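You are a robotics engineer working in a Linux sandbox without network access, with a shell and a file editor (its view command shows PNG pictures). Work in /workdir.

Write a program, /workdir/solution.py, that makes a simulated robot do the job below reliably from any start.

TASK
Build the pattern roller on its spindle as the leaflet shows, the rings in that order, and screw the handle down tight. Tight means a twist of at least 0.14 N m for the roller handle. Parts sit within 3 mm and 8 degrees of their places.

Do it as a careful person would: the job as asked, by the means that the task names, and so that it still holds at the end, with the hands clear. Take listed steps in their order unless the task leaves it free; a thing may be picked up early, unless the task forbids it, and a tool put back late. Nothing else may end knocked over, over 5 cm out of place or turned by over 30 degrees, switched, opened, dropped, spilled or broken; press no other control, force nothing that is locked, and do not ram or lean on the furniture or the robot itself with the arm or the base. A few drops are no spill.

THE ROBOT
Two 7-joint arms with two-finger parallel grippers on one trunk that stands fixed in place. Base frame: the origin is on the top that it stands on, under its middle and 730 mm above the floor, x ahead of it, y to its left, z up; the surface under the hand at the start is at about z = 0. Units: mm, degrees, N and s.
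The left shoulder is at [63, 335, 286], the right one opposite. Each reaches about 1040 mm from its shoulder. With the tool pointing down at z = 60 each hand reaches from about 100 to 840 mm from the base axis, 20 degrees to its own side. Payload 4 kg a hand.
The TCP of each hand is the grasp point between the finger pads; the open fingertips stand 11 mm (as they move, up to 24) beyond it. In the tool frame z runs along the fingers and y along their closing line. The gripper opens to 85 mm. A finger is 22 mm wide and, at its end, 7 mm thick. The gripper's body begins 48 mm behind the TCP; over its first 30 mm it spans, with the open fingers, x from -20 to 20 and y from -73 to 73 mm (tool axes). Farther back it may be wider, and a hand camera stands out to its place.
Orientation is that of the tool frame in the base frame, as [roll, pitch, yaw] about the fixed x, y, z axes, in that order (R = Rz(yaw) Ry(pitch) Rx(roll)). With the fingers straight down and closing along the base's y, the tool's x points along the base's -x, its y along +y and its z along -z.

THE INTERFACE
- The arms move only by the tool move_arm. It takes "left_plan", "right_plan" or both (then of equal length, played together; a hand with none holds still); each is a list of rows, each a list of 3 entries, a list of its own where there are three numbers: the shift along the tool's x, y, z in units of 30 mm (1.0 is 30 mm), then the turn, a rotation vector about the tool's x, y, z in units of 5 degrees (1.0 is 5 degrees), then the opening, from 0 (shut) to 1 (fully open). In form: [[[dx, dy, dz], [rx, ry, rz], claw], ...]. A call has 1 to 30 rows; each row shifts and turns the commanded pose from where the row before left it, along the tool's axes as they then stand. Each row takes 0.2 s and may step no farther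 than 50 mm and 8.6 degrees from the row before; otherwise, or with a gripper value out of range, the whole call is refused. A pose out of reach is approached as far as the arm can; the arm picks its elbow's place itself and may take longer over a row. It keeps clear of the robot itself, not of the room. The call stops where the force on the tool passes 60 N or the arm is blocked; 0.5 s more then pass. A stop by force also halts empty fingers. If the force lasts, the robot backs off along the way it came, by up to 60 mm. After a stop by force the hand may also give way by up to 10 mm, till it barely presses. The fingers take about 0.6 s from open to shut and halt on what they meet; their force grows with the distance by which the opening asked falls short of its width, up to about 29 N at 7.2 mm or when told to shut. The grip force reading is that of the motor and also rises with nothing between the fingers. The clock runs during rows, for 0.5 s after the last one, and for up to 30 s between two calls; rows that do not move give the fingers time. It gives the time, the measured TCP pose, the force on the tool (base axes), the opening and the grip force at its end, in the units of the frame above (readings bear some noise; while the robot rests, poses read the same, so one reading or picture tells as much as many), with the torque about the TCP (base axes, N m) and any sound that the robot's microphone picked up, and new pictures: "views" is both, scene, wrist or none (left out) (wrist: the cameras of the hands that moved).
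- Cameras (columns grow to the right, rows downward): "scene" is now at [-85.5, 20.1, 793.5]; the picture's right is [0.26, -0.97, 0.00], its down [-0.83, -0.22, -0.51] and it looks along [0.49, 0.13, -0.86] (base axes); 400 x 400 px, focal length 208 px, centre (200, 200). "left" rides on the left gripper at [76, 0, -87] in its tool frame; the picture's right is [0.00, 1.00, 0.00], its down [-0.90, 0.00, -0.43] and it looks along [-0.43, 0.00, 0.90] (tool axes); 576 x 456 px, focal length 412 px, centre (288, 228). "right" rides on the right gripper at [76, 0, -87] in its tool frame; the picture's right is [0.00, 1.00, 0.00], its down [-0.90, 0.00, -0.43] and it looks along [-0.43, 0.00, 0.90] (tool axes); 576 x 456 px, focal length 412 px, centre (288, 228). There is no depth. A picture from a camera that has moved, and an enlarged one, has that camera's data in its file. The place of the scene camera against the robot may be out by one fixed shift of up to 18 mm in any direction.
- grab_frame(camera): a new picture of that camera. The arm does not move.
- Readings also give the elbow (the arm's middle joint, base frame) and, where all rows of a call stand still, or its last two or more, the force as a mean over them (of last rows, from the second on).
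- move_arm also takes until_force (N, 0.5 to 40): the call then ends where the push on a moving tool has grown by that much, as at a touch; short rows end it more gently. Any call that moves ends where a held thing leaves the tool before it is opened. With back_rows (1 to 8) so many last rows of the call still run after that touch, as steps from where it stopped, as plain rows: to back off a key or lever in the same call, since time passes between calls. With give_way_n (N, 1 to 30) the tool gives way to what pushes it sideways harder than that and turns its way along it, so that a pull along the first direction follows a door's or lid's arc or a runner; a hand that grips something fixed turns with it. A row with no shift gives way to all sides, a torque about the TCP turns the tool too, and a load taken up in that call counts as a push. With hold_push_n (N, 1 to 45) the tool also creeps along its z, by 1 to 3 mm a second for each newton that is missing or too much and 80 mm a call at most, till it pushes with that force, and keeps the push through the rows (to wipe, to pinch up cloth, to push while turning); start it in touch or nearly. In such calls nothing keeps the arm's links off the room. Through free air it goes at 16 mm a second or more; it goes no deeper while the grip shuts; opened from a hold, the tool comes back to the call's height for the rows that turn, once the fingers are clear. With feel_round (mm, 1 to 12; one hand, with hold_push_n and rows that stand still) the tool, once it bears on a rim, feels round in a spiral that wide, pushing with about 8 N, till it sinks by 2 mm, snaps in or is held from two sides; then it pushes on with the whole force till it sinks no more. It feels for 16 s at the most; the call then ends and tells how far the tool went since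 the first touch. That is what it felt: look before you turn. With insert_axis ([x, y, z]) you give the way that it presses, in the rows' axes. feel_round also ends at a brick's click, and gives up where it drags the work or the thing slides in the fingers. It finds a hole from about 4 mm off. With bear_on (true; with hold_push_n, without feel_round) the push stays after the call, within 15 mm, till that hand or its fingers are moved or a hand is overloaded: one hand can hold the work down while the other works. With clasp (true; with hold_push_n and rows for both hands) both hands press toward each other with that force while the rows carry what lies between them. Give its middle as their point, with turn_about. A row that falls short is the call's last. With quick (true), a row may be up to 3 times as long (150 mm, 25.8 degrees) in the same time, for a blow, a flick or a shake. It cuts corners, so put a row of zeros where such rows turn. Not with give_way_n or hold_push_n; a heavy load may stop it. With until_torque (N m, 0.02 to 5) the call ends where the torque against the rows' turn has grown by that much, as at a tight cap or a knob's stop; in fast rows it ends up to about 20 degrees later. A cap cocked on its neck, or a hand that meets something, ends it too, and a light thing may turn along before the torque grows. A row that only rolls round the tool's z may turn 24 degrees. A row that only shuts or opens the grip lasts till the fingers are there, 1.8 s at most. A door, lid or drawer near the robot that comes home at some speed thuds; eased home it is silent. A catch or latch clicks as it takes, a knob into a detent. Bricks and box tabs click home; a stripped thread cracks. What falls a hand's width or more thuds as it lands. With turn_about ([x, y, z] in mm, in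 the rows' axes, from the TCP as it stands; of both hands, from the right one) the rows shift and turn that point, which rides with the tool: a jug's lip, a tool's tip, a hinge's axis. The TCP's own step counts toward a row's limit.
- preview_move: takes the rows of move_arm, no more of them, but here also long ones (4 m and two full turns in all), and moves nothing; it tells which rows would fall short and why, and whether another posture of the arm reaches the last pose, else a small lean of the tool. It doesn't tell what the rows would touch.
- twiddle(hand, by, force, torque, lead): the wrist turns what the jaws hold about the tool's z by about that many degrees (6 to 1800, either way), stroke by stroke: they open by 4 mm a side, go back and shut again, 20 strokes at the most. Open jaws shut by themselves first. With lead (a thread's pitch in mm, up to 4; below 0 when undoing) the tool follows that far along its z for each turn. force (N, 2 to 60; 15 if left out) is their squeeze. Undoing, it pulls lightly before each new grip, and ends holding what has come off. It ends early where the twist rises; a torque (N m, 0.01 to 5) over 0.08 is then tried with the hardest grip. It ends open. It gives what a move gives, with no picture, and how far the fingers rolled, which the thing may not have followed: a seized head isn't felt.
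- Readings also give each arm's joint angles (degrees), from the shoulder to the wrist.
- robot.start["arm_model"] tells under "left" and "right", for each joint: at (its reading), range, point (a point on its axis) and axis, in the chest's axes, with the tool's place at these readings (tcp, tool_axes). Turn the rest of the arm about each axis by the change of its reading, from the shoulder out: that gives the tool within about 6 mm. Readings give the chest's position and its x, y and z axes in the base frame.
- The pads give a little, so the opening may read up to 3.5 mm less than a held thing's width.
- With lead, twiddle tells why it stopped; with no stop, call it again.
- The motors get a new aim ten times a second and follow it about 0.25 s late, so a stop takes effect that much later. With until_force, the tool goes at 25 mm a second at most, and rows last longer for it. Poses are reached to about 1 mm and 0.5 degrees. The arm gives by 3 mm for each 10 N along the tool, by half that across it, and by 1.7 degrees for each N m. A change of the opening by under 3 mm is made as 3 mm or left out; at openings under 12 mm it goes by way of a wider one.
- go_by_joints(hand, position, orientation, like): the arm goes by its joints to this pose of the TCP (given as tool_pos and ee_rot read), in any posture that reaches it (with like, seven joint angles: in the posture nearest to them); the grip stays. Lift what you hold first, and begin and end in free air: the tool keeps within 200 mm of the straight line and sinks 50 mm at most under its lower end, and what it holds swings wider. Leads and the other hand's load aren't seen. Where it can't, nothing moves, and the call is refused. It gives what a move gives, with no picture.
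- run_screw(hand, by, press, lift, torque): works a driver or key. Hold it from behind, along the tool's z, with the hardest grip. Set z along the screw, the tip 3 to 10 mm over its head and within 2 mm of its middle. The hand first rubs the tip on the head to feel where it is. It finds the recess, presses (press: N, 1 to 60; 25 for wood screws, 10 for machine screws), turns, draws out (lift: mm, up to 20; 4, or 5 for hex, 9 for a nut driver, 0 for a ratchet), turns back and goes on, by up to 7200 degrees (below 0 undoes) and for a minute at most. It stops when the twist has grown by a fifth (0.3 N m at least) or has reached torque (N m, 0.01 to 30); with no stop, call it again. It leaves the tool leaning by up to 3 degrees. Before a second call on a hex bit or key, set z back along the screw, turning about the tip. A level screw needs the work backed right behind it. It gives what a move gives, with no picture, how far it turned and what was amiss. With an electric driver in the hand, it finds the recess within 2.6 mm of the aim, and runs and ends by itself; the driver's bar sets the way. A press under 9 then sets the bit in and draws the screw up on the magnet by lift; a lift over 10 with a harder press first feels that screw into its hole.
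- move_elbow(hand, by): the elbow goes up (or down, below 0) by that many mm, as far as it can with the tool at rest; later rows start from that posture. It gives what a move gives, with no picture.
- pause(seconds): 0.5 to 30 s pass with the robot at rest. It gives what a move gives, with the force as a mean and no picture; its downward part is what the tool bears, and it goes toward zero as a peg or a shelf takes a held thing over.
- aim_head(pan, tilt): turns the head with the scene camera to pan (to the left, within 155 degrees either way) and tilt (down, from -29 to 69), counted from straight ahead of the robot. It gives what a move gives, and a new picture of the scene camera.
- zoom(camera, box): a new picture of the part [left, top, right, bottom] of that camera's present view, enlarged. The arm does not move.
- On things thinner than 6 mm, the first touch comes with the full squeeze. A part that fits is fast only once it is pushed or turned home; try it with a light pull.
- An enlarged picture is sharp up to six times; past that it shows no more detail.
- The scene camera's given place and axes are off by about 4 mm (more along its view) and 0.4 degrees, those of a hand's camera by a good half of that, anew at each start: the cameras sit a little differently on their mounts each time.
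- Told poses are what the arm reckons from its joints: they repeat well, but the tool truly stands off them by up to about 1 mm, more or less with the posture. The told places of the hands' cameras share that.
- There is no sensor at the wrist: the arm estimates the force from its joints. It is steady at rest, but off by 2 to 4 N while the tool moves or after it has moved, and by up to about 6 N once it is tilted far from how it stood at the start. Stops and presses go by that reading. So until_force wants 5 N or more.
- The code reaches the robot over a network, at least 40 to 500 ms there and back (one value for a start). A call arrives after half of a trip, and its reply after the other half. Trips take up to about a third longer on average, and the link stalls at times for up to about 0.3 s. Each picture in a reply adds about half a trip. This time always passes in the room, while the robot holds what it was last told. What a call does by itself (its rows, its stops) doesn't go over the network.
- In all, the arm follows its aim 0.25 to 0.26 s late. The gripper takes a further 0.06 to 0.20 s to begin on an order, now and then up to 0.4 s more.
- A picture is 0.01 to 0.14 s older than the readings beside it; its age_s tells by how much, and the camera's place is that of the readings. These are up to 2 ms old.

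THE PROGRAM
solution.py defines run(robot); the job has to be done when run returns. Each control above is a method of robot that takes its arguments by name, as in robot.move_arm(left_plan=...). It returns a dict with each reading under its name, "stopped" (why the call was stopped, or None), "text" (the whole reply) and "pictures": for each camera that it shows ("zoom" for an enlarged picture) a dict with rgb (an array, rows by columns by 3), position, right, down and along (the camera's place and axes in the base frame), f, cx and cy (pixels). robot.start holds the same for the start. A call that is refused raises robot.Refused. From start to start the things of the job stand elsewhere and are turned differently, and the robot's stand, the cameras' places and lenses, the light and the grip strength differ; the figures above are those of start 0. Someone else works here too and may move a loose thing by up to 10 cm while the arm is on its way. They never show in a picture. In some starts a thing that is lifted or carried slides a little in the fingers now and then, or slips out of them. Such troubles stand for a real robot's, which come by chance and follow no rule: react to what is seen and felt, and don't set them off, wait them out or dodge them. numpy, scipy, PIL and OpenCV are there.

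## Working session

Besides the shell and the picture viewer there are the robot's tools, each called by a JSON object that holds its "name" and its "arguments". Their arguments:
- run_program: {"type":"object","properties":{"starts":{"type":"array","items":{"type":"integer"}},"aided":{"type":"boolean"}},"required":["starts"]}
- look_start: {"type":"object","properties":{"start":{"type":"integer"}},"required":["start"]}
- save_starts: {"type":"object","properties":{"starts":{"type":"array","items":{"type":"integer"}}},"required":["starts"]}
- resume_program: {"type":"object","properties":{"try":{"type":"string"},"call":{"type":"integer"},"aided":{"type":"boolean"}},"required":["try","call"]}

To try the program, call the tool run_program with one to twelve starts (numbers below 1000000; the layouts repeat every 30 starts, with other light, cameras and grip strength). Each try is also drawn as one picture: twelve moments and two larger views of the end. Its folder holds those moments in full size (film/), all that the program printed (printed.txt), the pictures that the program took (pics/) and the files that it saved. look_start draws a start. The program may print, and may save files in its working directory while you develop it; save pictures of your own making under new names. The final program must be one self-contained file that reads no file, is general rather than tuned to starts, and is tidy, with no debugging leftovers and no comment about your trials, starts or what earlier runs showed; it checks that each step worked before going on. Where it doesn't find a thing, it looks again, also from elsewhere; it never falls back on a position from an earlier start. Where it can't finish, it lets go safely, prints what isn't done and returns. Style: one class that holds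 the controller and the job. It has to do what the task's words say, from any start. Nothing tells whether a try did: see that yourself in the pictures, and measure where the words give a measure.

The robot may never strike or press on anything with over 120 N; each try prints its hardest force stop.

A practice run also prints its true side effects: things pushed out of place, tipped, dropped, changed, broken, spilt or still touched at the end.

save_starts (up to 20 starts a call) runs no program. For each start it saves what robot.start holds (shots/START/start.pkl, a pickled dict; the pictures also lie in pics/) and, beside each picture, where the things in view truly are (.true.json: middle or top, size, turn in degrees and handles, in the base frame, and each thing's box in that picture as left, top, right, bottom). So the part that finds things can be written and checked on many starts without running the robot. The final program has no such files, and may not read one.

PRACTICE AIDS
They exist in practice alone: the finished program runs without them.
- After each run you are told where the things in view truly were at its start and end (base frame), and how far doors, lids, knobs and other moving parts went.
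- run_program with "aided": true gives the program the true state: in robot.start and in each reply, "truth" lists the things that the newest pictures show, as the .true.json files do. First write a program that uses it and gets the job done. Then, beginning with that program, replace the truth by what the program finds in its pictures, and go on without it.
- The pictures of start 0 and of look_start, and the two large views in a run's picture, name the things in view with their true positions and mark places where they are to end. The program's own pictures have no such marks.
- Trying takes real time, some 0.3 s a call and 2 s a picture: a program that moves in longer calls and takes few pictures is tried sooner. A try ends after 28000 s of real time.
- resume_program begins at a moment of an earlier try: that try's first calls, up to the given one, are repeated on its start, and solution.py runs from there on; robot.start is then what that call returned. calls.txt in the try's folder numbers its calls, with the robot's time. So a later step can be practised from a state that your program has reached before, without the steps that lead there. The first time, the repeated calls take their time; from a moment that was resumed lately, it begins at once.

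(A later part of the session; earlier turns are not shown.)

```bash
cd /workdir && cat src/a_head.py
```

```text
"""Builds the pattern roller on its spindle and screws the handle down.

The hand cameras find the board and the parts by colour, and edge models fitted to enlarged pictures
give their poses. Each part is gripped where the hand has room, measured again between the fingers
and threaded onto the spindle under a force guard. The handle goes from one hand to the other, hole
downward, and is turned till the wrist feels it tight.

Units are mm, degrees and N. A pose is a 4 x 4 matrix; a part's own z is its axis.
"""
from collections import namedtuple
from functools import lru_cache, partial
from itertools import product
from types import SimpleNamespace

import cv2
import numpy as np
from scipy import ndimage
from scipy.spatial.transform import Rotation

# Colour limits are logarithms of red/green, blue/green and brightness, relative to the board's wood.
Kind = namedtuple("Kind", "name width height colours")
BLUE = Kind("blue guide ring", 58, 10, (((-3, 0.33, -1.5), (-0.33, 3, 3)),))
GREEN = Kind("green guide ring", 52, 10, (((-3, -3, -1.5), (-0.3, 0.05, 3)),))
LEAF = Kind("leaf pattern ring", 46, 15, (((0.32, -0.4, -1.5), (3, 0.15, 3)),))
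WAVE = Kind("wave pattern ring", 46, 15, (((0.1, 0.42, -1.5), (3, 3, 3)),))
DAISY = Kind("daisy pattern ring", 46, 15, (((-0.2, 0.06, -0.3), (0.03, 0.25, 3)), ((-0.25, 0.06, 0.3), (0.03, 0.4, 3))))
COLLAR = Kind("brass collar", 34, 10, (((-0.25, -3, -1.5), (0.32, -0.42, 3)), ((-0.25, -3, 0.25), (0.0, -0.04, 3))))
HANDLE = Kind("roller handle", 24, 68, (((0.06, -0.32, -1.5), (0.32, 0.2, -0.1)), ((0.09, -0.05, -0.1), (0.32, 0.2, 0.15))))
KINDS = (BLUE, GREEN, LEAF, WAVE, DAISY, COLLAR, HANDLE)
LEAFLET_ORDER = (BLUE, LEAF, DAISY, WAVE, LEAF, DAISY, WAVE, BLUE, COLLAR)

BOARD, BLOCK, LEAFLET = (280, 440, 12), (80, 80, 67), (135, 420, 265)
FLANGE_TOP, BAR_TOP, TIP = 91, 198, 225
THREAD_START, PITCH = 217, 1.25
TIGHT = 0.38        # N m: well over the 0.14 asked for, well under what would turn the board

SIDE = {"left": 1, "right": -1}
OTHER = {"left": "right", "right": "left"}
DOWN = np.diag([-1.0, 1.0, -1.0])
TRUNK = ((0, 0, 50, 900), (60, 330, 62, 350), (60, -330, 62, 350))     # the robot's posts: x, y, radius, top
CRUISE = 310        # the TCP's height on the way, clear of the spindle and the leaflet
SQUEEZE = 12        # how far under a part's width the jaws are told to close
HANDOVER = (400, 0, 360)
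# Places to look from, as x, y, z and yaw of the left hand; the right hand's are mirrored.
LOOKOUTS = ((250, 230, 520, 0), (420, 170, 480, 180), (300, 250, 480, 90), (400, 200, 480, 20), (230, 130, 480, 180))

CELL = 2.0          # the floor plan's cell; parts are drawn into it as seen at PLAN_HEIGHT
PLAN_HEIGHT = 22
GRID = np.stack(np.meshgrid(np.arange(0, 720, CELL), np.arange(-520, 620, CELL), indexing="ij"), axis=-1)
X, Y, Z = np.eye(3)


# ---------------------------------------------------------------- poses

def unit(v):
    return v / np.linalg.norm(v, axis=-1, keepdims=True)


def turn(axis, degrees):
    return Rotation.from_rotvec(np.radians(degrees) * np.asarray(axis, float)).as_matrix()


def pose(p=(0, 0, 0), R=np.eye(3)):
    T = np.eye(4)
    T[:3, :3], T[:3, 3] = R, p
    return T


def carry(T, points):
    return np.asarray(points, float) @ T[:3, :3].T + T[:3, 3]


def nudge(T, step):
    """T moved by step[:3] and turned by the rotation vector step[3:] (radians), in its own axes."""
    return T @ pose(step[:3], Rotation.from_rotvec(step[3:]).as_matrix())


def offset(A, B):
    """The step that nudges pose A to pose B."""
    D = np.linalg.inv(A) @ B
    return np.r_[D[:3, 3], Rotation.from_matrix(D[:3, :3]).as_rotvec()]


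def at_height(T, z):
    return pose((T[0, 3], T[1, 3], z), T[:3, :3])


def heading(T):
    """Degrees from the base's x to the pose's, seen from above."""
    return np.degrees(np.arctan2(T[1, 0], T[0, 0]))


def lean(direction):
    """Degrees between a direction's line and the vertical."""
    return np.degrees(np.arccos(min(abs(direction[2]), 1)))


# ---------------------------------------------------------------- the robot's build

def posture(hand, T):
    """Joint angles that reach T with the elbow up."""
    side, upper, lower = -SIDE[hand], 420.8, 314.4
    wrist = carry(T, (0, 0, -309.5)) - (60, -330 * side, 285.8)
    swing, reach = np.degrees(np.arctan2(wrist[1], wrist[0])), np.clip(np.linalg.norm(wrist), 110, 735)
    elbow = 180 - np.degrees(np.arccos((upper ** 2 + lower ** 2 - reach ** 2) / (2 * upper * lower)))
    shoulder = np.degrees(np.arctan2(np.hypot(*wrist[:2]), wrist[2])
                          - np.arccos((upper ** 2 + reach ** 2 - lower ** 2) / (2 * upper * reach)))
    forearm = turn(Z, swing) @ turn(Y, shoulder + elbow)
    twist, bend, roll = Rotation.from_matrix(forearm.T @ T[:3, :3]).as_euler("ZYZ", degrees=True)
    return np.array([side * swing, shoulder, 0, elbow, -side * twist, bend, -side * roll % 360 - 180])


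def reachable(hand, T):
    joints = posture(hand, T)
    return joints[3] > 15 and np.all(abs(joints) < (170, 120, 170, 143, 150, 113, 165))


def with_wrist(hand, T, angle):
    """T rolled about the tool's z so that the last joint stands at this angle."""
    return T @ pose(R=turn(Z, SIDE[hand] * (angle - posture(hand, T)[6])))


def upright(hand, p, yaw, limit=160):
    """The tool pointing down at p, as near to this yaw as the wrist allows."""
    T = pose(p, turn(Z, yaw) @ DOWN)
    return with_wrist(hand, T, np.clip(posture(hand, T)[6], -limit, limit))


def fingertip(gap):
    """How far the fingertips stand beyond the TCP at this opening."""
    return np.sqrt(57.15 ** 2 - (gap / 2 - 6) ** 2) - 33


@lru_cache
def hand_surface(gap):
    """Points on the outside of the hand, in the tool's axes."""
    def block(*spans):
        return np.array(list(product(*(np.linspace(a, b, int((b - a) / step) + 2) for a, b, step in spans))))

    tip, half = fingertip(gap), gap / 2
    finger = np.array([(11, half + 7, tip), (11, half + 13, tip - 7), (11, half + 16, tip - 25),
                       (19, half + 27, tip - 38), (20, half + 32, tip - 50), (20, 69, -80), (30, 45, -100)])
    outside = np.column_stack([np.interp(np.arange(0, 6.1, 1 / 3), range(7), column) for column in finger.T])
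    inside = np.array([(w, min(half, y), z) for w, y, z in outside])
    points = [np.vstack([outside, inside, (outside + inside) / 2]) * (x, y, 1) for x in (-1, 0, 1) for y in (-1, 1)]
    points += [circle(38 + 7 * (z < -240), z, 20)[0] for z in range(-95, -330, -20)]
    points += [block((-20, 20, 5), (-25, 25, 5), (-49, -48, 9)), block((-20, 20, 40), (-25, 25, 5), (-90, -55, 8)),
               block((-55, -31, 12), (-25, 25, 9), (-121, -83, 13)), block((40, 96, 12), (-15, 15, 9), (-115, -83, 16)),
               block((40, 78, 20), (-48, 48, 12), (-166, -141, 25))]
    return np.vstack(points)


def box_distance(points, size):
    """Distance of points from a box that stands on the origin."""
    beyond = abs(points - size[2] / 2 * Z) - np.divide(size, 2)
    return np.linalg.norm(np.maximum(beyond, 0), axis=1) + np.minimum(beyond.max(axis=1), 0)


def post_distance(points, posts):
    """Distance of points from the nearest of some upright cylinders (x, y, radius, top)."""
    posts = np.array(posts, float)
    aside = np.linalg.norm(points[:, None, :2] - posts[:, :2], axis=2) - posts[:, 2]
    return np.maximum(aside, points[:, 2:] - posts[:, 3]).min(axis=1)


# ---------------------------------------------------------------- pictures

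def make_view(picture):
    axes = np.column_stack([picture[k] for k in ("right", "down", "along")])
    told = pose(picture["position"], Rotation.from_matrix(axes).as_matrix())
    log = np.log(cv2.GaussianBlur(picture["rgb"].astype(np.float32), (0, 0), 0.9) + 8)
    tone = np.dstack([log[..., 0] - log[..., 1], log[..., 2] - log[..., 1], log.mean(axis=2)])
    return SimpleNamespace(told=told, cam=told, f=picture["f"], tone=tone, size=np.array(tone.shape[1::-1]),
                           centre=np.array([picture["cx"], picture["cy"]]) - 0.5)


def project(view, points):
    q = carry(np.linalg.inv(view.cam), points)
    return view.centre + view.f * q[..., :2] / np.maximum(q[..., 2:], 1)


def along_sight(view, point, z):
    """The point at height z that the camera sees in line with the given one."""
    eye = view.cam[:3, 3]
    return eye + (point - eye) * (z - eye[2]) / (point[2] - eye[2])


def sample(image, pixels, unseen=None):
    pixels = np.asarray(pixels, np.float32)
    border = {"borderMode": cv2.BORDER_REPLICATE} if unseen is None else {"borderValue": unseen}
    return cv2.remap(image.astype(np.float32, copy=False), pixels[..., 0], pixels[..., 1], cv2.INTER_LINEAR, **border)


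def outline(view, points):
    """Mask of the pixels that the convex hull of the points covers."""
    mask = np.zeros(view.tone.shape[:2], np.uint8)
    cv2.fillConvexPoly(mask, cv2.convexHull(np.clip(project(view, points), -1e4, 1e4).round().astype(np.int32)), 1)
    return mask > 0


def coloured(view, kind):
    tone = view.tone - view.wood
    return np.any([np.all((tone > low) & (tone < high), axis=-1) for low, high in kind.colours], axis=0)


# ---------------------------------------------------------------- edge models
# A model takes the camera's place in its own axes and gives points and directions of the edges in sight.

def circle(radius, z, count):
    a = (np.arange(count) + 0.5) * 2 * np.pi / count
    out = np.column_stack([np.cos(a), np.sin(a), 0 * a])
    return radius * out + z * Z, np.cross(Z, out)


def line(a, b, count):
    a, b = np.array(a, float), np.array(b, float)
    return a + np.linspace(0.08, 0.92, count)[:, None] * (b - a), np.tile(unit(b - a), (count, 1))


def rectangle(depth, width, z, count):
    ends = [(x * depth / 2, y * width / 2, z) for x, y in ((1, 1), (-1, 1), (-1, -1), (1, -1))]
    return join(*(line(ends[i - 1], ends[i], count) for i in range(4)))


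def join(*edges):
    return tuple(np.vstack(part) for part in zip(*edges))


def keep(edge, wanted):
    return edge[0][wanted], edge[1][wanted]


def unhidden(edge, eye, radius, top):
    """The part of a level edge that a post on the z axis does not hide."""
    start = edge[0][:, :2]
    run = (eye[:2] - start) * (top - edge[0][:, 2:]) / (eye[2] - edge[0][:, 2:])
    nearest = np.clip(-np.sum(start * run, axis=1) / np.sum(run * run, axis=1), 0, 1)
    return keep(edge, np.linalg.norm(start + nearest[:, None] * run, axis=1) > radius)


def corners(size):
    return np.array(list(product((-0.5, 0.5), (-0.5, 0.5), (0, 1)))) * size


@lru_cache
def part_hull(kind):
    if kind is HANDLE:
        return corners((kind.width, kind.width, kind.height)) - kind.height / 2 * Z
    return np.vstack([circle(kind.width / 2, z * kind.height / 2, 24)[0] for z in (-1, 1)])


def ring_edges(kind, eye):
    face = np.copysign(kind.height / 2 - 0.3, eye[2])
    foot = circle(kind.width / 2 - 0.1, -face, 60)
    facing = np.sum(unit(foot[0] * (1, 1, 0)) * unit(eye - foot[0]), axis=1) > 0.05
    hole = [circle(4.4, face, 20)] if kind is COLLAR else []
    return join(circle(kind.width / 2 - 0.1, face, 90), keep(foot, facing), *hole)


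def handle_edges(eye, rounding=2.0):
    half = part_hull(HANDLE).max(axis=0) - rounding - 0.25      # a dark thing shows a little smaller than it is
    found = []
    for axis, signs in product(range(3), product((-1, 1), repeat=2)):
        along, corner = np.eye(3)[axis], np.insert(signs, axis, 0)
        sight = eye - corner * half
        for side in (-1, 1):
            out = unit(side * unit(np.cross(along, sight)) + rounding * sight / (sight @ sight))
            if np.all(np.delete(out * corner, axis) > 0):
                middle = corner * half + rounding * out
                found.append(line(middle - half * along, middle + half * along, int(half[axis]) + 4))
    return join(*found)


def part_edges(kind):
    return handle_edges if kind is HANDLE else partial(ring_edges, kind)


def spindle_edges(level, eye):
    front = unit(eye * (1, 1, 0))
    flank, chamfer = 3.9 * np.cross(Z, front), circle(3.9, TIP - 1.1, 24)
    edges = [circle(3.04, TIP, 24), keep(chamfer, chamfer[0] @ front < 0)]
    edges += [line(side * flank + max(level, BAR_TOP) * Z, side * flank + (TIP - 1) * Z, 8) for side in (-1, 1)]
    if level < BAR_TOP:
        edges.append(unhidden(rectangle(13.6, 13.6, BAR_TOP + 0.3, 8), eye, 4.5, TIP))
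        edges += [line((x, y, level), (x, y, BAR_TOP), 1 + (BAR_TOP - level) // 14)
                  for x, y in product((-6.8, 6.8), repeat=2) if max(eye[0] * x, eye[1] * y) > 49]
    if level == FLANGE_TOP:
        edges.append(unhidden(circle(16.9, FLANGE_TOP - 1, 48), eye, 9.5, BAR_TOP))
        edges.append(unhidden(rectangle(79.6, 79.6, BLOCK[2], 10), eye, 14, TIP))
    return edges


def stack_edges(stack, eye):
    """The spindle with these parts on it: the rim of the top ring, and what shows of bar and stud."""
    tops = FLANGE_TOP + np.cumsum([kind.height for kind in stack], dtype=int)
    rims = [circle(kind.width / 2 - 0.1, top - 0.3, 60) for kind, top in zip(stack, tops) if kind not in (COLLAR, HANDLE)]
    return join(*rims[-1:], *([] if HANDLE in stack else spindle_edges(max(tops, default=FLANGE_TOP), eye)))


def edge_profiles(view, T, edges, reach):
    """Colour contrast across a model's edges, up to `reach` mm to either side of them."""
    eye = carry(np.linalg.inv(T), view.cam[:3, 3])
    points, along = edges(eye)
    normals = unit(np.cross(along, points - eye))
    at = project(view, carry(T, points))
    tangent = unit(project(view, carry(T, points + along)) - at + 1e-9)
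    across = project(view, carry(T, points + normals)) - at
    across -= tangent * np.sum(across * tangent, axis=1, keepdims=True)
    scale = np.clip(np.median(np.linalg.norm(across, axis=1)), 0.3, 30)
    steps = np.arange(-int(reach * scale) - 3, int(reach * scale) + 4) / scale
    pixels = at[:, None] + steps[:, None] * across[:, None]
    tones = sum(sample(view.tone, pixels + shift * tangent[:, None]) for shift in (-2, 0, 2)) / 3
    contrast = np.linalg.norm((tones[:, 2:] - tones[:, :-2]) * (2, 1.5, 1), axis=2)
    seen = np.all((at > 2) & (at < view.size - 3), axis=1)
    return points, normals, steps[1:-1], contrast * seen[:, None]


def find_edges(view, T, edges, reach):
    """For each point of a model: how far off along its normal the picture's edge is, and how clear."""
    points, normals, steps, contrast = edge_profiles(view, T, edges, reach)
    inner = contrast[:, 1:-1]
    clear = inner / (inner + 0.12) * ((inner >= contrast[:, :-2]) & (inner > contrast[:, 2:]))
    best = np.argmax(clear * np.exp(-0.5 * (steps[1:-1] / (0.7 * reach)) ** 2), axis=1)
    rows = np.arange(len(best))
    a, b, c = (contrast[rows, best + i] for i in range(3))
    shift = np.clip((a - c) / np.minimum(2 * (a - 2 * b + c), -1e-6), -0.5, 0.5)
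    return points, normals, steps[best + 1] + shift * (steps[1] - steps[0]), clear[rows, best]


def fit(views, edges, guess, spread, axes=np.eye(3), reach=4.0, finest=0.6, mount=None):
    """Fit a model to pictures; gives its pose, a score from 0 to 1 and the camera's mount.

    `spread` says how unsure the guess is along and about `axes`. If `mount`, the camera's offset from
    its told place, is given, that is refined as well.
    """
    T, into = guess, np.kron(np.eye(2), axes.T @ guess[:3, :3])
    units = np.repeat((1, np.pi / 180), 3)
    trust = np.zeros((12, 12))
    trust[:6, :6] = into.T @ np.diag((units * spread) ** -2.0) @ into
    trust[6:, 6:] = np.diag((units * (3, 3, 4, 0.25, 0.25, 0.25)) ** -2.0)
    for width in (*np.geomspace(reach, finest, 9), finest, finest):
        info, marks = trust.copy(), []
        pull = -trust @ np.r_[offset(guess, T), np.zeros(6) if mount is None else mount]
        for view in views:
            if mount is not None:
                view.cam = nudge(view.told, mount)
            points, normals, miss, clear = find_edges(view, T, edges, width)
            J = np.hstack([normals, np.cross(points, normals), np.zeros((len(points), 6))])
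            if mount is not None:
                seen = np.linalg.inv(view.cam) @ T
                towards = normals @ seen[:3, :3].T
                J[:, 6:] = -np.hstack([towards, np.cross(carry(seen, points), towards)])
            weight = (2 * clear / width) ** 2 / (1 + (miss / (0.4 * width)) ** 2)
            info, pull = info + J.T @ (J * weight[:, None]), pull + J.T @ (miss * weight)
            marks.append(np.mean(clear * np.exp(-0.5 * (miss / (0.6 * finest)) ** 2)))
        step = np.linalg.solve(info, pull)
        T, mount = nudge(T, step[:6]), None if mount is None else mount + step[6:]
    return T, np.mean(marks), mount


def best_fit(views, edges, guesses, spread, **options):
    return max((fit(views, edges, guess, spread, **options)[:2] for guess in guesses), key=lambda found: found[1])


def colour_match(view, kind, T):
    """The share of the part's outline that has the kind's colour."""
    inside = outline(view, carry(T, part_hull(kind)))
    return coloured(view, kind)[inside].mean() if inside.any() else 0.0


def square_up(view, kind, T):
    """T turned about the ring's axis so that its x and y run along the sides of the square hole."""
    face = np.copysign(kind.height / 2 - 0.5, carry(np.linalg.inv(T), view.cam[:3, 3])[2])
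    angles, marks = np.arange(-45, 45, 0.5), []
    for angle in angles:
        contrast = edge_profiles(view, T @ pose(R=turn(Z, angle)), lambda eye: rectangle(16, 16, face, 14), 1.2)[3]
        marks.append((contrast / (contrast + 0.2)).reshape(4, 14, -1).mean(axis=1).max(axis=1).mean())
    return T @ pose(R=turn(Z, angles[ndimage.gaussian_filter1d(marks, 3, mode="wrap").argmax()]))


def floor_under(points, board):
    """Height of the table, the board or the block under each point."""
    local = carry(np.linalg.inv(board), points)
    return np.max([np.all(abs(local[:, :2]) < np.divide(size[:2], 2) - 3, axis=1) * size[2] for size in (BOARD, BLOCK)], axis=0)


def locate(views, kind, blob, board):
    """Pose of a loose part that the first view shows as this patch of the floor plan, or None.

    The part is taken to lie flat unless a leaning pose suits the two views clearly better.
    """
    def guesses(turns, spot, floors):
        return [pose(along_sight(views[0], np.r_[spot, PLAN_HEIGHT], floor - (part_hull(kind) @ R[2]).min()), R)
                for R in turns for floor in floors]

    edges = part_edges(kind)
    if kind is HANDLE:
        flat = [turn(Z, blob.heading + swing) @ turn(Y, 90) for swing in (-8, 0, 8)]
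        leaning = [R @ turn(axis, dip) for R in flat for axis in (Y, Z) for dip in (-20, 20)]
        flat += [turn(Z, swing) for swing in range(0, 90, 15)]
    else:
        flat = [np.eye(3)]
        leaning = [turn(Z, swing) @ turn(Y, dip) for dip in (25, 55, 90) for swing in range(0, 360, 45)]
    for floors in ((0, BOARD[2]), (30, BLOCK[2])):
        T, score = best_fit(views, edges, guesses(flat + leaning, blob.spot, floors), (8, 8, 8, 10, 10, 10), reach=5)
        lying = [guess for spot in (blob.spot, along_sight(views[0], T[:3, 3], PLAN_HEIGHT)[:2])
                 for guess in guesses(flat, spot, floor_under([T[:3, 3]], board))]
        (first, a), (second, b) = (best_fit([view], edges, lying, (8, 8, 0.5, 0.1, 0.1, 10), reach=5) for view in views)
        if (a + b) / 2 > score - 0.09 and np.linalg.norm(first[:3, 3] - second[:3, 3]) < 2.5:
            T = pose((first[:3, 3] + second[:3, 3]) / 2, first[:3, :3])
        distinct = kind in (COLLAR, HANDLE) and score > 0.55
        if distinct or (score > 0.43 and max(colour_match(view, kind, T) for view in views) > 0.35):
            return settle(views[0], kind, T, board)
    return None


def settle(view, kind, T, board):
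    """The pose put at rest on what is nearly under it."""
    rim = carry(T, part_hull(kind))
    gap = (rim[:, 2] - floor_under(rim, board)).min()
    return pose(along_sight(view, T[:3, 3], T[2, 3] - gap), T[:3, :3]) if abs(gap) < 3 else T


def shows_hole(view, T):
    """Whether the end of the handle that faces the camera has the dark threaded hole."""
    face = np.copysign(HANDLE.height / 2, carry(np.linalg.inv(T), view.cam[:3, 3])[2])
    middle, rim = (np.median(sample(view.tone[..., 2], project(view, carry(T, circle(radius, face, 32)[0]))[None]))
                   for radius in (2.5, 8.5))
    return middle < rim - 0.25


# ---------------------------------------------------------------- the floor plan

def from_above(view, image, z, unseen=0):
    """An image that is aligned with the view, laid out on the floor plan at height z."""
    return sample(image, project(view, np.insert(GRID, 2, z, axis=2)), unseen)


def disc(radius):
    return cv2.getStructuringElement(cv2.MORPH_ELLIPSE, (2 * int(radius / CELL) + 1,) * 2)


def best_match(plan, template, angles):
    """Score and pose of the place and heading at which a template suits a floor plan best."""
    size, shape = int(np.hypot(*template.shape)) // 2 * 2 + 1, np.array(template.shape[::-1])
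    found = []
    for angle in angles:
        M = cv2.getRotationMatrix2D((shape - 1) / 2, angle, 1)
        M[:, 2] += (size - shape) / 2
        match = cv2.filter2D(plan, -1, cv2.warpAffine(template, M, (size, size)), borderType=cv2.BORDER_CONSTANT)
        peak = np.unravel_index(match.argmax(), match.shape)
        found.append((match[peak], pose((*GRID[peak], 0), turn(Z, angle))))
    return max(found, key=lambda entry: entry[0])


def find_board(views):
    """Pose of the board, a rectangle that is yellower than the table, or None."""
    wood = np.zeros(GRID.shape[:2], np.float32)
    for view in views:
        blue = from_above(view, view.tone[..., 1], BOARD[2], np.nan)
        seen = np.isfinite(blue) & (GRID[..., 0] < 560) & (abs(GRID[..., 1]) < 480)
        wood[seen] += np.clip((np.percentile(blue[seen], 80) - 0.17 - blue[seen]) / 0.08, -1, 1)
    inside = np.ones((int(BOARD[0] / CELL), int(BOARD[1] / CELL)), np.float32)
    score, board = best_match(np.clip(wood, -1, 1), np.pad(inside, 8, constant_values=-1) / inside.size, range(-88, 91, 4))
    if score < 0.5:
        return None
    return fit(views, lambda eye: rectangle(*BOARD, 30), board, (10, 10, 0.01, 0.01, 0.01, 5), reach=12, finest=3)[0]


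def find_leaflet(views, board):
    """Pose of the leaflet's foot, a long bright edge behind the board, or None."""
    rise = np.zeros(GRID.shape[:2], np.float32)
    for view in views:
        light = from_above(view, view.tone[..., 2], 0, np.nan)
        rise[3:-3] = np.fmax(rise[3:-3], np.minimum(light[6:] - light[:-6], 0.4))
    behind = GRID[..., 0] - board[0, 3] - BOARD[0] / 2
    foot = np.ones((5, int(LEAFLET[1] / CELL)), np.float32)
    score, leaflet = best_match(rise * ((behind > 8) & (behind < 160)), foot / foot.size, range(-15, 16))
    return leaflet if score > 0.15 else None


def part_plan(view, kind):
    """Floor plan of where the view shows the kind's colour."""
    mask = coloured(view, kind)
    if kind is DAISY:
        light = np.uint8(np.clip(view.tone[..., 2] * 40, 0, 255))
        mask &= light > cv2.resize(cv2.medianBlur(light[::4, ::4], 41), tuple(view.size)) + 5.0
    return from_above(view, mask, PLAN_HEIGHT) > 0.5


def find_blobs(plan, kind):
    """The patches in a floor plan that may be parts of this kind: fill, spot and heading of each."""
    mask = cv2.morphologyEx(np.uint8(plan), cv2.MORPH_OPEN, disc(3)).astype(np.float32)
    radius = 30 if kind is HANDLE else kind.width / 2
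    area = kind.width * kind.height if kind is HANDLE else 0.87 * np.pi * radius ** 2
    found = []
    for _ in range(6):
        fill = cv2.filter2D(mask, -1, disc(radius).astype(np.float32)) * CELL ** 2 / area
        peak = np.unravel_index(fill.argmax(), fill.shape)
        if fill[peak] < 0.25:
            break
        patch = (np.linalg.norm(GRID - GRID[peak], axis=2) < 1.5 * radius) & (mask > 0)
        long = np.linalg.eigh(np.cov(GRID[patch].T))[1][:, 1]
        found.append(SimpleNamespace(fill=fill[peak], spot=GRID[patch].mean(axis=0),
                                     heading=np.degrees(np.arctan2(long[1], long[0]))))
        mask[patch] = 0
    return found


def grasp_options(kind, T):
    """Ways to grip a part, the plainest first: cost, tool pose, the part's width there and the opening."""
    if kind is HANDLE:
        turns = [R for R in Rotation.create_group("O").as_matrix().round()]
        shifts = (0, 8, -8, 16, -16, 24, -24)
    else:
        turns = [turn(Z, swing) @ turn(X, flip) for swing in range(0, 360, 10) for flip in (0, 180)]
        shifts = (0, 5, -5)
    options = []
    for R, tilt in product(turns, range(-60, 61, 10)):
        tool = T @ pose(R=R @ turn(Y, tilt))
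        if tool[2, 2] > -0.75:
            continue
        length, width, depth = np.ptp(part_hull(kind) @ R, axis=0).round()
        full = min(depth, 24)
        for shift, held, room in product(shifts, (full + 2, full - 1.5, full - 3, full - 4.5, full / 2), (14, 8)):
            if abs(shift) < length / 2 - 6:
                cost = (0.12 * abs(tilt) + 0.03 * lean(tool[:3, 2]) + 8 * abs(full - 1.5 - held) / full
                        + 0.15 * abs(shift) + 0.2 * (14 - room) + 8 * (abs(tilt) > 35) + 6 * (width > 60))
                reach = (held - depth / 2) * np.cos(np.radians(tilt)) - fingertip(width)
                options.append((cost, tool @ pose((shift, 0, reach)), width, width + room))
    return sorted(options, key=lambda option: option[0])
```

```bash
cd /workdir && wc -l src/*.py && sed -n 1,420p src/b_job.py
```

```text
   533 src/a_head.py
   635 src/b_job.py
  1168 src/core.py
    93 src/hook.py
    33 src/x1.py
     7 src/x2.py
  2469 total
class RollerJob:
    """Moves the arms, keeps track of the scene and does the job step by step."""

    def __init__(self, robot):
        self.robot = robot
        self.readings = dict(robot.start)
        self.aim = {hand: self.tool(hand) for hand in SIDE}
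        self.opening = {hand: 1.0 for hand in SIDE}
        self.lens = {hand: make_view(robot.start["pictures"][hand]) for hand in SIDE}
        for hand, lens in self.lens.items():
            lens.told = np.linalg.inv(self.tool(hand)) @ lens.told
        self.mount = {hand: np.zeros(6) for hand in SIDE}
        self.out = set(SIDE)        # the hands that are not parked
        self.held = {}              # by hand: kind, width and pose in the tool of what it holds
        self.wood, self.spindle = {}, {}
        self.board = self.leaflet = None
        self.plans = {kind: np.zeros(GRID.shape[:2], bool) for kind in KINDS}
        self.stack = []
        self.begun = False          # whether the part in turn has been in a hand

    # ------------------------------------------------------------ the job

    def build(self):
        steps = [("finding the spindle", self.prepare)]
        steps += [(kind.name, partial(self.add_ring, kind)) for kind in LEAFLET_ORDER]
        steps += [("setting the handle on", self.add_handle), ("tightening the handle", self.tighten),
                  ("seeing the handle seated", self.check_handle)]
        for index, (name, step) in enumerate(steps):
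            if not self.attempt(name, step):
                print("Not done:", ", ".join(name for name, _ in steps[index:]))
                break
        else:
            print("The roller is built and its handle is tight.")
        for hand in list(self.out):
            self.attempt("clearing the hands", partial(self.park, hand))

    def attempt(self, name, step, tries=7):
        """Run a step; when it fails, free the hands and run it again."""
        for _ in range(tries):
            try:
                step()
                return True
            except (RuntimeError, self.robot.Refused) as trouble:
                print(f"{name}: {trouble}")
            for hand in list(self.out):
                try:
                    self.free(hand)
                except (RuntimeError, self.robot.Refused) as trouble:
                    print(f"freeing the {hand} hand: {trouble}")
        return False

    def prepare(self):
        self.survey()
        for hand in SIDE:
            self.calibrate(hand)

    def add_ring(self, kind):
        """Thread a ring or the collar onto the spindle and see it seated."""
        caught = self.on_spindle(self.active, kind) if self.begun else None
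        if not self.seated(kind, caught):
            hand = self.pick(kind) if caught is None else self.grasp(kind, caught)
            if self.held[hand].tilt > 35:
                self.set_down(hand)
                hand = self.pick(kind)
            self.thread(hand)
            if not self.seated(kind, self.on_spindle(hand, kind)):
                raise RuntimeError("it is not seated on the stack")
        self.stack.append(kind)
        self.begun = False

    def add_handle(self):
        """Set the handle on the stud, hole downward, and start it on the thread."""
        for _ in range(3):
            giver = self.pick(HANDLE)
            part = self.held[giver].pose
            if abs(part[0, 2]) > np.cos(np.radians(12)) and abs(part[0, 3]) < 7:
                break
            self.set_down(giver)
        else:
            raise RuntimeError("it cannot be gripped by its middle")
        hand = self.hand_over(giver)
        self.thread(hand)
        self.twist(hand, 200, hold_push_n=5)
        self.release(hand, 46)

    def tighten(self):
        """Run the handle down stroke by stroke and turn it tight."""
        hand = self.active
        stands = self.on_spindle(hand, HANDLE)
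        if stands is None:
            self.add_handle()
            raise RuntimeError("it had come off the stud")
        centre = carry(self.spindle[hand], (stands[2, 3] + 28) * Z)
        goal = min((pose(centre, turn(Z, heading(stands) + quarter) @ DOWN) for quarter in range(0, 360, 90)),
                   key=lambda T: abs(SIDE[hand] * posture(hand, T)[6] + 90))
        self.opening[hand] = 46 / 85
        self.travel(hand, pose(70 * Z) @ goal)
        self.guarded(hand, goal)
        idle = []
        for _ in range(16):
            idle.append(self.torque(hand))
            self.roll(hand, -90 * ((SIDE[hand] * self.wrist(hand) + 135) // 90))
            self.align(hand, pose(centre, turn(Z, heading(self.aim[hand]) + 180) @ DOWN))
            idle.append(self.torque(hand))
            self.grip(hand, HANDLE.width - SQUEEZE)
            if abs(self.gap(hand) - HANDLE.width) > 5:
                raise RuntimeError("the jaws did not close on the handle")
            tight = self.twist(hand, 180, until_torque=0.3) and self.pull_tight(hand, np.median(idle))
            self.grip(hand, 46)
            if tight:
                return
        raise RuntimeError("it turns without getting tight")

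    def pull_tight(self, hand, idle):
        """Turn on in small steps; whether the wrist comes to bear the full twist in two of them."""
        borne = 0
        for _ in range(10):
            self.roll(hand, 2, hold=2)
            borne += self.torque(hand) - idle > TIGHT
            if borne == 2:
                return True
        return False

    def check_handle(self):
        if not self.seated(HANDLE, self.on_spindle(self.active, HANDLE)):
            raise RuntimeError("it does not sit on the collar")

    # ------------------------------------------------------------ seeing

    @property
    def level(self):
        return FLANGE_TOP + sum(kind.height for kind in self.stack)

    @property
    def active(self):
        return min(self.out or SIDE)

    def look(self, hand, at=None):
        """A picture from the hand's camera, enlarged on the given points if there are any."""
        lens = self.lens[hand]
        if at is None:
            picture = self.note(self.robot.grab_frame(camera=hand))["pictures"][hand]
        else:
            lens.cam = nudge(self.tool(hand) @ lens.told, self.mount[hand])
            pixels = project(lens, at)
            half = lens.size / 2 * np.clip(np.max(np.ptp(pixels, axis=0) / lens.size), 1 / 5, 1)
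            middle = np.clip((pixels.min(axis=0) + pixels.max(axis=0)) / 2, half, lens.size - half)
            box = np.r_[middle - half, middle + half].tolist()
            picture = self.note(self.robot.zoom(camera=hand, box=box))["pictures"]["zoom"]
        view = make_view(picture)
        view.cam, view.wood = nudge(view.told, self.mount[hand]), self.wood.get(hand)
        return view

    def look_at(self, hand, kind, T, margin):
        hull = part_hull(kind)
        return self.look(hand, carry(T, hull + margin * unit(hull)))

    def overview(self, lookout):
        """A picture from each hand at this lookout."""
        x, y, z, yaw = lookout
        for hand in sorted(SIDE, key=lambda hand: SIDE[hand] * self.tool(hand)[1, 3]):
            self.opening[hand] = 1.0
            self.travel(hand, upright(hand, (x, SIDE[hand] * y, z), SIDE[hand] * yaw), alone=False)
        return {hand: self.look(hand) for hand in SIDE}

    def survey(self):
        """Find the board and the leaflet, and draw the parts into the floor plans."""
        views = []
        for lookout in LOOKOUTS:
            views += self.overview(lookout).items()
            board = find_board([view for _, view in views])
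            if board is not None:
                break
        else:
            raise RuntimeError("the board is not in sight")
        if self.spindle and np.linalg.norm(board[:3, 3] - self.board[:3, 3]) > 4:
            self.spindle = {hand: board.copy() for hand in SIDE}
        self.board, self.leaflet = board, find_leaflet([view for _, view in views], board)
        for hand in SIDE:
            tones = [view.tone[outline(view, carry(board, 0.95 * corners(BOARD))) & (view.tone[..., 2] > 3.8)]
                     for owner, view in views if owner == hand]
            if not sum(map(len, tones)):
                raise RuntimeError(f"the {hand} camera does not show the board")
            self.wood[hand] = np.median(np.vstack(tones), axis=0)
        for hand, view in views:
            view.wood = self.wood[hand]
            self.draw(view)

    def draw(self, view):
        """Bring the floor plans up to date with what a whole picture shows."""
        fixed = [corners((88, 88, BLOCK[2] + 2)), corners((26, 26, TIP + 3)),
                 np.vstack([circle(33 if self.stack else 21, z, 16)[0] for z in (BLOCK[2], self.level + 2)])]
        fixed = [carry(self.board, points) for points in fixed]
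        fixed += [np.vstack([circle(radius + 4, z, 16)[0] for z in (0, 280)]) + (x, y, 0) for x, y, radius, _ in TRUNK]
        hidden = np.any([outline(view, points) for points in fixed], axis=0)
        if self.leaflet is not None:
            stand = [(x, y, z) for x, z in ((-3, 0), (140, 270), (200, 0)) for y in (-222, 222)]
            hidden |= outline(view, carry(self.leaflet, stand))
        hidden[int(0.62 * view.size[1]):] = True    # the fingers
        seen = (from_above(view, ~hidden, PLAN_HEIGHT) > 0.99) & (GRID[..., 0] < self.board[0, 3] + 340)
        for kind in KINDS:
            self.plans[kind][seen] = part_plan(view, kind)[seen]

    def forget(self, kind, spot):
        self.plans[kind][np.linalg.norm(GRID - spot, axis=2) < max(kind.width, kind.height) / 2 + 8] = False

    def calibrate(self, hand):
        """Measure the spindle and the camera's offset on the hand, from several sides."""
        def picture(p, yaw, back):
            self.travel(hand, upright(hand, p, yaw) @ pose((-back, 0, 0)))
            return self.look(hand, carry(self.board, np.vstack([corners((90, 90, 0)) + BLOCK[2] * Z,
                                                                corners((30, 30, 0)) + TIP * Z])))

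        def measure(view, near):
            guesses = [near @ pose((x, y, 0)) for x, y in product(range(-8, 9, 4), repeat=2)]
            T, score = best_fit([view], edges, guesses, (3, 3, 3, 0.5, 0.5, 3))
            if score < 0.35:
                raise RuntimeError("the spindle is not on its block")
            return T

        edges = partial(stack_edges, ())
        views = [picture(carry(self.board, CRUISE * Z), 180, 55)]
        rough = measure(views[0], self.board)
        views += [picture(along_sight(views[0], carry(rough, TIP * Z), TIP) + 25 * Z, yaw, 0) for yaw in (90, 180, 270)]
        # Each view sees the spindle at its true place less the camera's offset, which turns with the hand.
        x, y, *shift = np.linalg.lstsq(np.vstack([np.column_stack([X, Y, -view.told[:3, :3]]) for view in views]),
                                       np.concatenate([measure(view, rough)[:3, 3] for view in views]), rcond=None)[0]
        spindle, score, mount = fit(views, edges, pose((x, y, 0), rough[:3, :3]), (3, 3, 0.05, 0.5, 0.5, 3),
                                    mount=np.r_[shift, 0, 0, 0])
        if score < 0.45:
            raise RuntimeError("the pictures of the spindle do not agree")
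        self.spindle[hand], self.mount[hand] = spindle, mount

    def track_spindle(self, hand, *extra):
        """Measure the top of the spindle anew, with these parts taken to be on it besides the stack."""
        spindle = self.spindle[hand]
        spots = [corners((30, 30, 40)) + (TIP - 38) * Z, circle(34, max(self.level - 10, 150), 12)[0]]
        view = self.look(hand, carry(spindle, np.vstack(spots)))
        for span in ((0,), range(-12, 13, 4)):
            guesses = [spindle @ pose((x, y, 0)) for x, y in product(span, repeat=2)]
            found, score = best_fit([view], partial(stack_edges, (*self.stack, *extra)), guesses,
                                    (1.5, 1.5, 0.02, 0.02, 0.02, 1.5), reach=2.5)
            if score > 0.42:
                self.spindle[hand] = found
                return
        raise RuntimeError("the spindle is not where it was")

    def inspect(self, hand, kind, blob):
        """Look at a loose part from two sides; gives its pose, or None if it is not there."""
        def distance(other):
            return np.linalg.norm(other.spot - blob.spot)

        self.forget(kind, blob.spot)
        inward = self.board[:2, 3] - blob.spot
        middle = upright(hand, (*blob.spot, CRUISE), np.degrees(np.arctan2(inward[1], inward[0])), limit=120)
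        swing = 40 * SIDE[hand] * np.copysign(1, posture(hand, middle)[6] - self.wrist(hand))
        self.travel(hand, middle @ pose(R=turn(Z, -swing)))
        self.draw(self.look(hand))
        blob = min((other for other in find_blobs(self.plans[kind], kind) if distance(other) < 40), key=distance, default=blob)
        self.forget(kind, blob.spot)
        region = np.vstack([circle(max(kind.width, kind.height) / 2 + 18, z, 8)[0] for z in (0, 45)]) + (*blob.spot, 0)
        views = [self.look(hand, region)]
        self.roll(hand, 2 * swing, hold=1)
        views.append(self.look(hand, region))
        return locate(views, kind, blob, self.board)

    def in_hand(self, hand):
        """Measure how the part sits between the fingers, and keep that."""
        held = self.holding(hand)
        view = self.look_at(hand, held.kind, self.tool(hand) @ held.pose, 9)
        tool = self.tool(hand)
        for slides, tilts in (((-3, 0, 3), (-6, 0, 6)), ((-12, -6, 0, 6, 12), (-30, -15, 0, 15, 30))):
            guesses = [tool @ pose(held.pose[:3, 3] + (x, 0, z), turn(Y, tilt) @ held.pose[:3, :3])
                       for x, z, tilt in product(slides, slides, tilts)]
            T, score = best_fit([view], part_edges(held.kind), guesses, (5, 1, 5, 0.5, 10, 0.5), axes=tool[:3, :3])
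            if score > 0.44:
                if held.kind not in (HANDLE, COLLAR):
                    T = square_up(view, held.kind, T)
                held.pose = np.linalg.inv(tool) @ T
                return held.pose
        raise RuntimeError("it cannot be made out between the fingers")

    def on_spindle(self, hand, kind):
        """Pose of the part in turn if it is on the spindle, else None."""
        over = upright(hand, carry(self.spindle[hand], (CRUISE + 40 * (kind is HANDLE)) * Z), 0)
        self.travel(hand, with_wrist(hand, over, np.clip(self.wrist(hand), -150, 150)) @ pose((70, 0, 0)))
        if kind is HANDLE:
            self.track_spindle(hand, HANDLE)
        spindle, heights = self.spindle[hand], np.arange(self.level, TIP, 6) + kind.height / 2
        view = self.look(hand, np.vstack([carry(spindle, 1.25 * part_hull(kind) + z * Z) for z in heights[[0, -1]]]))
        turns = [turn(Z, swing) for swing in range(0, 90, 10)] if kind is HANDLE else [np.eye(3)]
        guesses = [spindle @ pose(z * Z, R) for z in heights for R in turns]
        T, score = best_fit([view], part_edges(kind), guesses, (0.3, 0.3, 3, 3, 3, 6))
        above = T[2, 3] - kind.height / 2 > self.level - 5
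        return T if above and score + 0.2 * colour_match(view, kind, T) > 0.53 else None

    def seated(self, kind, T):
        return T is not None and abs(T[2, 3] - kind.height / 2 - self.level) < 3.5 and lean(T[:3, 2]) < 6

    # ------------------------------------------------------------ room for the hand

    def clutter(self):
        """The loose parts of the floor plans as upright cylinders."""
        posts = []
        for kind in KINDS:
            for blob in find_blobs(self.plans[kind], kind):
                along = turn(Z, blob.heading)[:2, 0]
                posts += ([(*(blob.spot + reach * along), 15, 38) for reach in (-22, 0, 22)] if kind is HANDLE
                          else [(*blob.spot, kind.width / 2 + 1, 32)])
        return posts

    def room(self, hand, T, gap, clutter=()):
        """How far the hand at T is from the surface under it, and from everything else."""
        points = carry(T, hand_surface(gap))
        local = carry(np.linalg.inv(self.board), points)
        x, y = carry(self.spindle[hand], TIP * Z)[:2]
        tops = FLANGE_TOP + np.cumsum([kind.height for kind in self.stack])
        posts = [(x, y, 4, TIP), (x, y, 10, BAR_TOP), (x, y, 17, FLANGE_TOP), *TRUNK, *clutter]
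        distances = [box_distance(local, BLOCK), post_distance(points, posts)]
        for kind, top in zip(self.stack, tops):
            aside = np.hypot(points[:, 0] - x, points[:, 1] - y) - kind.width / 2
            distances.append(np.maximum(aside, abs(points[:, 2] - top + kind.height / 2) - kind.height / 2))
        if self.leaflet is not None:
            sheet = self.leaflet @ pose(R=turn(Y, np.degrees(np.arctan2(LEAFLET[0], LEAFLET[2])))) @ pose(100 * X)
            distances.append(box_distance(carry(np.linalg.inv(sheet), points), (204, LEAFLET[1] + 20, 300)))
        return min(points[:, 2].min(), box_distance(local, BOARD).min()), np.min(distances)

    def plan_grasp(self, kind, T):
        """The hand, tool pose, part width and opening of the best grip that has room."""
        clutter, best = self.clutter(), (np.inf, None)
        for cost, goal, width, gap in grasp_options(kind, T):
            if cost >= best[0]:
                break
            floor, room = self.room(self.active, goal, width, clutter)
            if floor < 1.2 or room < 1:
                continue
            way = [goal, goal @ pose(-35 * Z), goal @ pose(-70 * Z)]
            way += [pose(rise * Z) @ way[-1] for rise in (60, 120, CRUISE - way[-1][2, 3])]
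            hands = [hand for hand in SIDE if all(reachable(hand, way[i]) for i in (0, 2, -1))]
            room = min(self.room(self.active, step, gap, clutter)[1] for step in way) if hands else 0
            for hand in hands if room > 1.5 else ():
                total = (cost + max(0, 7 - room) ** 2 / 4 + 2 * (hand not in self.out)
                         + abs(posture(hand, goal)[6] - self.wrist(hand)) / 300)
                best = min(best, (total, (hand, goal, width, gap)), key=lambda entry: entry[0])
        if best[1] is None:
            raise RuntimeError("there is no room to grip it")
        return best[1]

    def plan_threading(self, hand):
        """The tool pose that holds the part on the spindle's axis, as low as the hand can take it."""
        held = self.held[hand]
        kind, back = held.kind, np.linalg.inv(held.pose)
        part = self.spindle[hand] @ pose(R=DOWN if held.pose[2, 2] > 0 else np.eye(3))
        seat = THREAD_START - 3 if kind is HANDLE else self.level + 0.5
        options = []
        for swing in range(0, 360, 90 if kind not in (HANDLE, COLLAR) else 10):
            def tool(foot):
                return pose((foot + kind.height / 2) * Z) @ part @ pose(R=turn(Z, swing)) @ back

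            wrist = posture(hand, tool(seat))[6]
            if all(reachable(hand, tool(foot)) for foot in (max(seat, 160), TIP + 60)):
                turning = abs(wrist + 100 * SIDE[hand]) if kind is HANDLE else abs(wrist - self.wrist(hand)) + abs(wrist)
                options.append((turning, tool(0)))
        if not options:
            raise RuntimeError("the arm cannot hold it over the spindle")
        goal, foot = min(options, key=lambda option: option[0])[1], TIP
        while foot > seat and self.room(hand, pose((foot - 1) * Z) @ goal, held.width)[1] > (1 if foot < seat + 9 else 3):
            foot = max(foot - 1, seat)
        if foot > max(seat + 8, BAR_TOP - 8):
            raise RuntimeError("the hand has no room at the spindle")
        return goal, foot

    # ------------------------------------------------------------ handling

    def pick(self, kind):
        """Find a loose part of this kind and take it; gives the hand that holds it."""
        for lookout in (None, *LOOKOUTS):
            for view in self.overview(lookout).values() if lookout else ():
                self.draw(view)
            for _ in range(4):
                blobs = find_blobs(self.plans[kind], kind)
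                if not blobs:
                    break
                blob = min(blobs, key=lambda blob: np.linalg.norm(blob.spot - self.board[:2, 3]) + 500 * max(0.7 - blob.fill, 0))
                reach = {hand: np.linalg.norm(blob.spot - (60, 330 * SIDE[hand])) for hand in SIDE}
                hand = min(SIDE, key=lambda hand: abs(reach[hand] - 400) - 100 * (hand in self.out) + 500 * (reach[hand] < 200))
                T = self.inspect(hand, kind, blob)
                if T is not None:
                    return self.grasp(kind, T)
        raise RuntimeError("it is nowhere in sight")

    def grasp(self, kind, T):
        """Grip the part at T and lift it; gives the hand that holds it."""
        hand, goal, width, gap = self.plan_grasp(kind, T)
        ready = goal @ pose(-70 * Z)
        self.opening[hand] = gap / 85
        self.travel(hand, at_height(ready, max(CRUISE, ready[2, 3])))
        self.move(hand, ready, hold=1)
        view = self.look_at(hand, kind, T, 10)
        found, score, _ = fit([view], part_edges(kind), T, (3, 3, 0.3, 1, 1, 1), axes=np.eye(3))
        if score < 0.4 or np.linalg.norm(found[:3, 3] - T[:3, 3]) > 4:
            raise RuntimeError("it has been moved")
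        goal = pose(found[:3, 3] - T[:3, 3]) @ goal
        self.move(hand, goal @ pose(-32 * Z))
        self.guarded(hand, goal)
        self.begun = True
        self.take(hand, kind, width, found)
        self.move(hand, ready if np.linalg.norm(T[:2, 3] - self.board[:2, 3]) > 15 else pose(40 * Z) @ goal)
        self.rise(hand)
        self.holding(hand)
        return hand

    def take(self, hand, kind, width, T):
        """Close the hand on the part at T."""
        self.grip(hand, width - SQUEEZE)
        part = np.linalg.inv(self.tool(hand)) @ T
        part[1, 3] = 0
        tilt = np.degrees(np.arccos(min(1, abs(part[2, 2]) if kind is not HANDLE else abs(part[2, :2]).max())))
        self.held[hand] = SimpleNamespace(kind=kind, width=width, pose=part, tilt=tilt)
        self.holding(hand)
```

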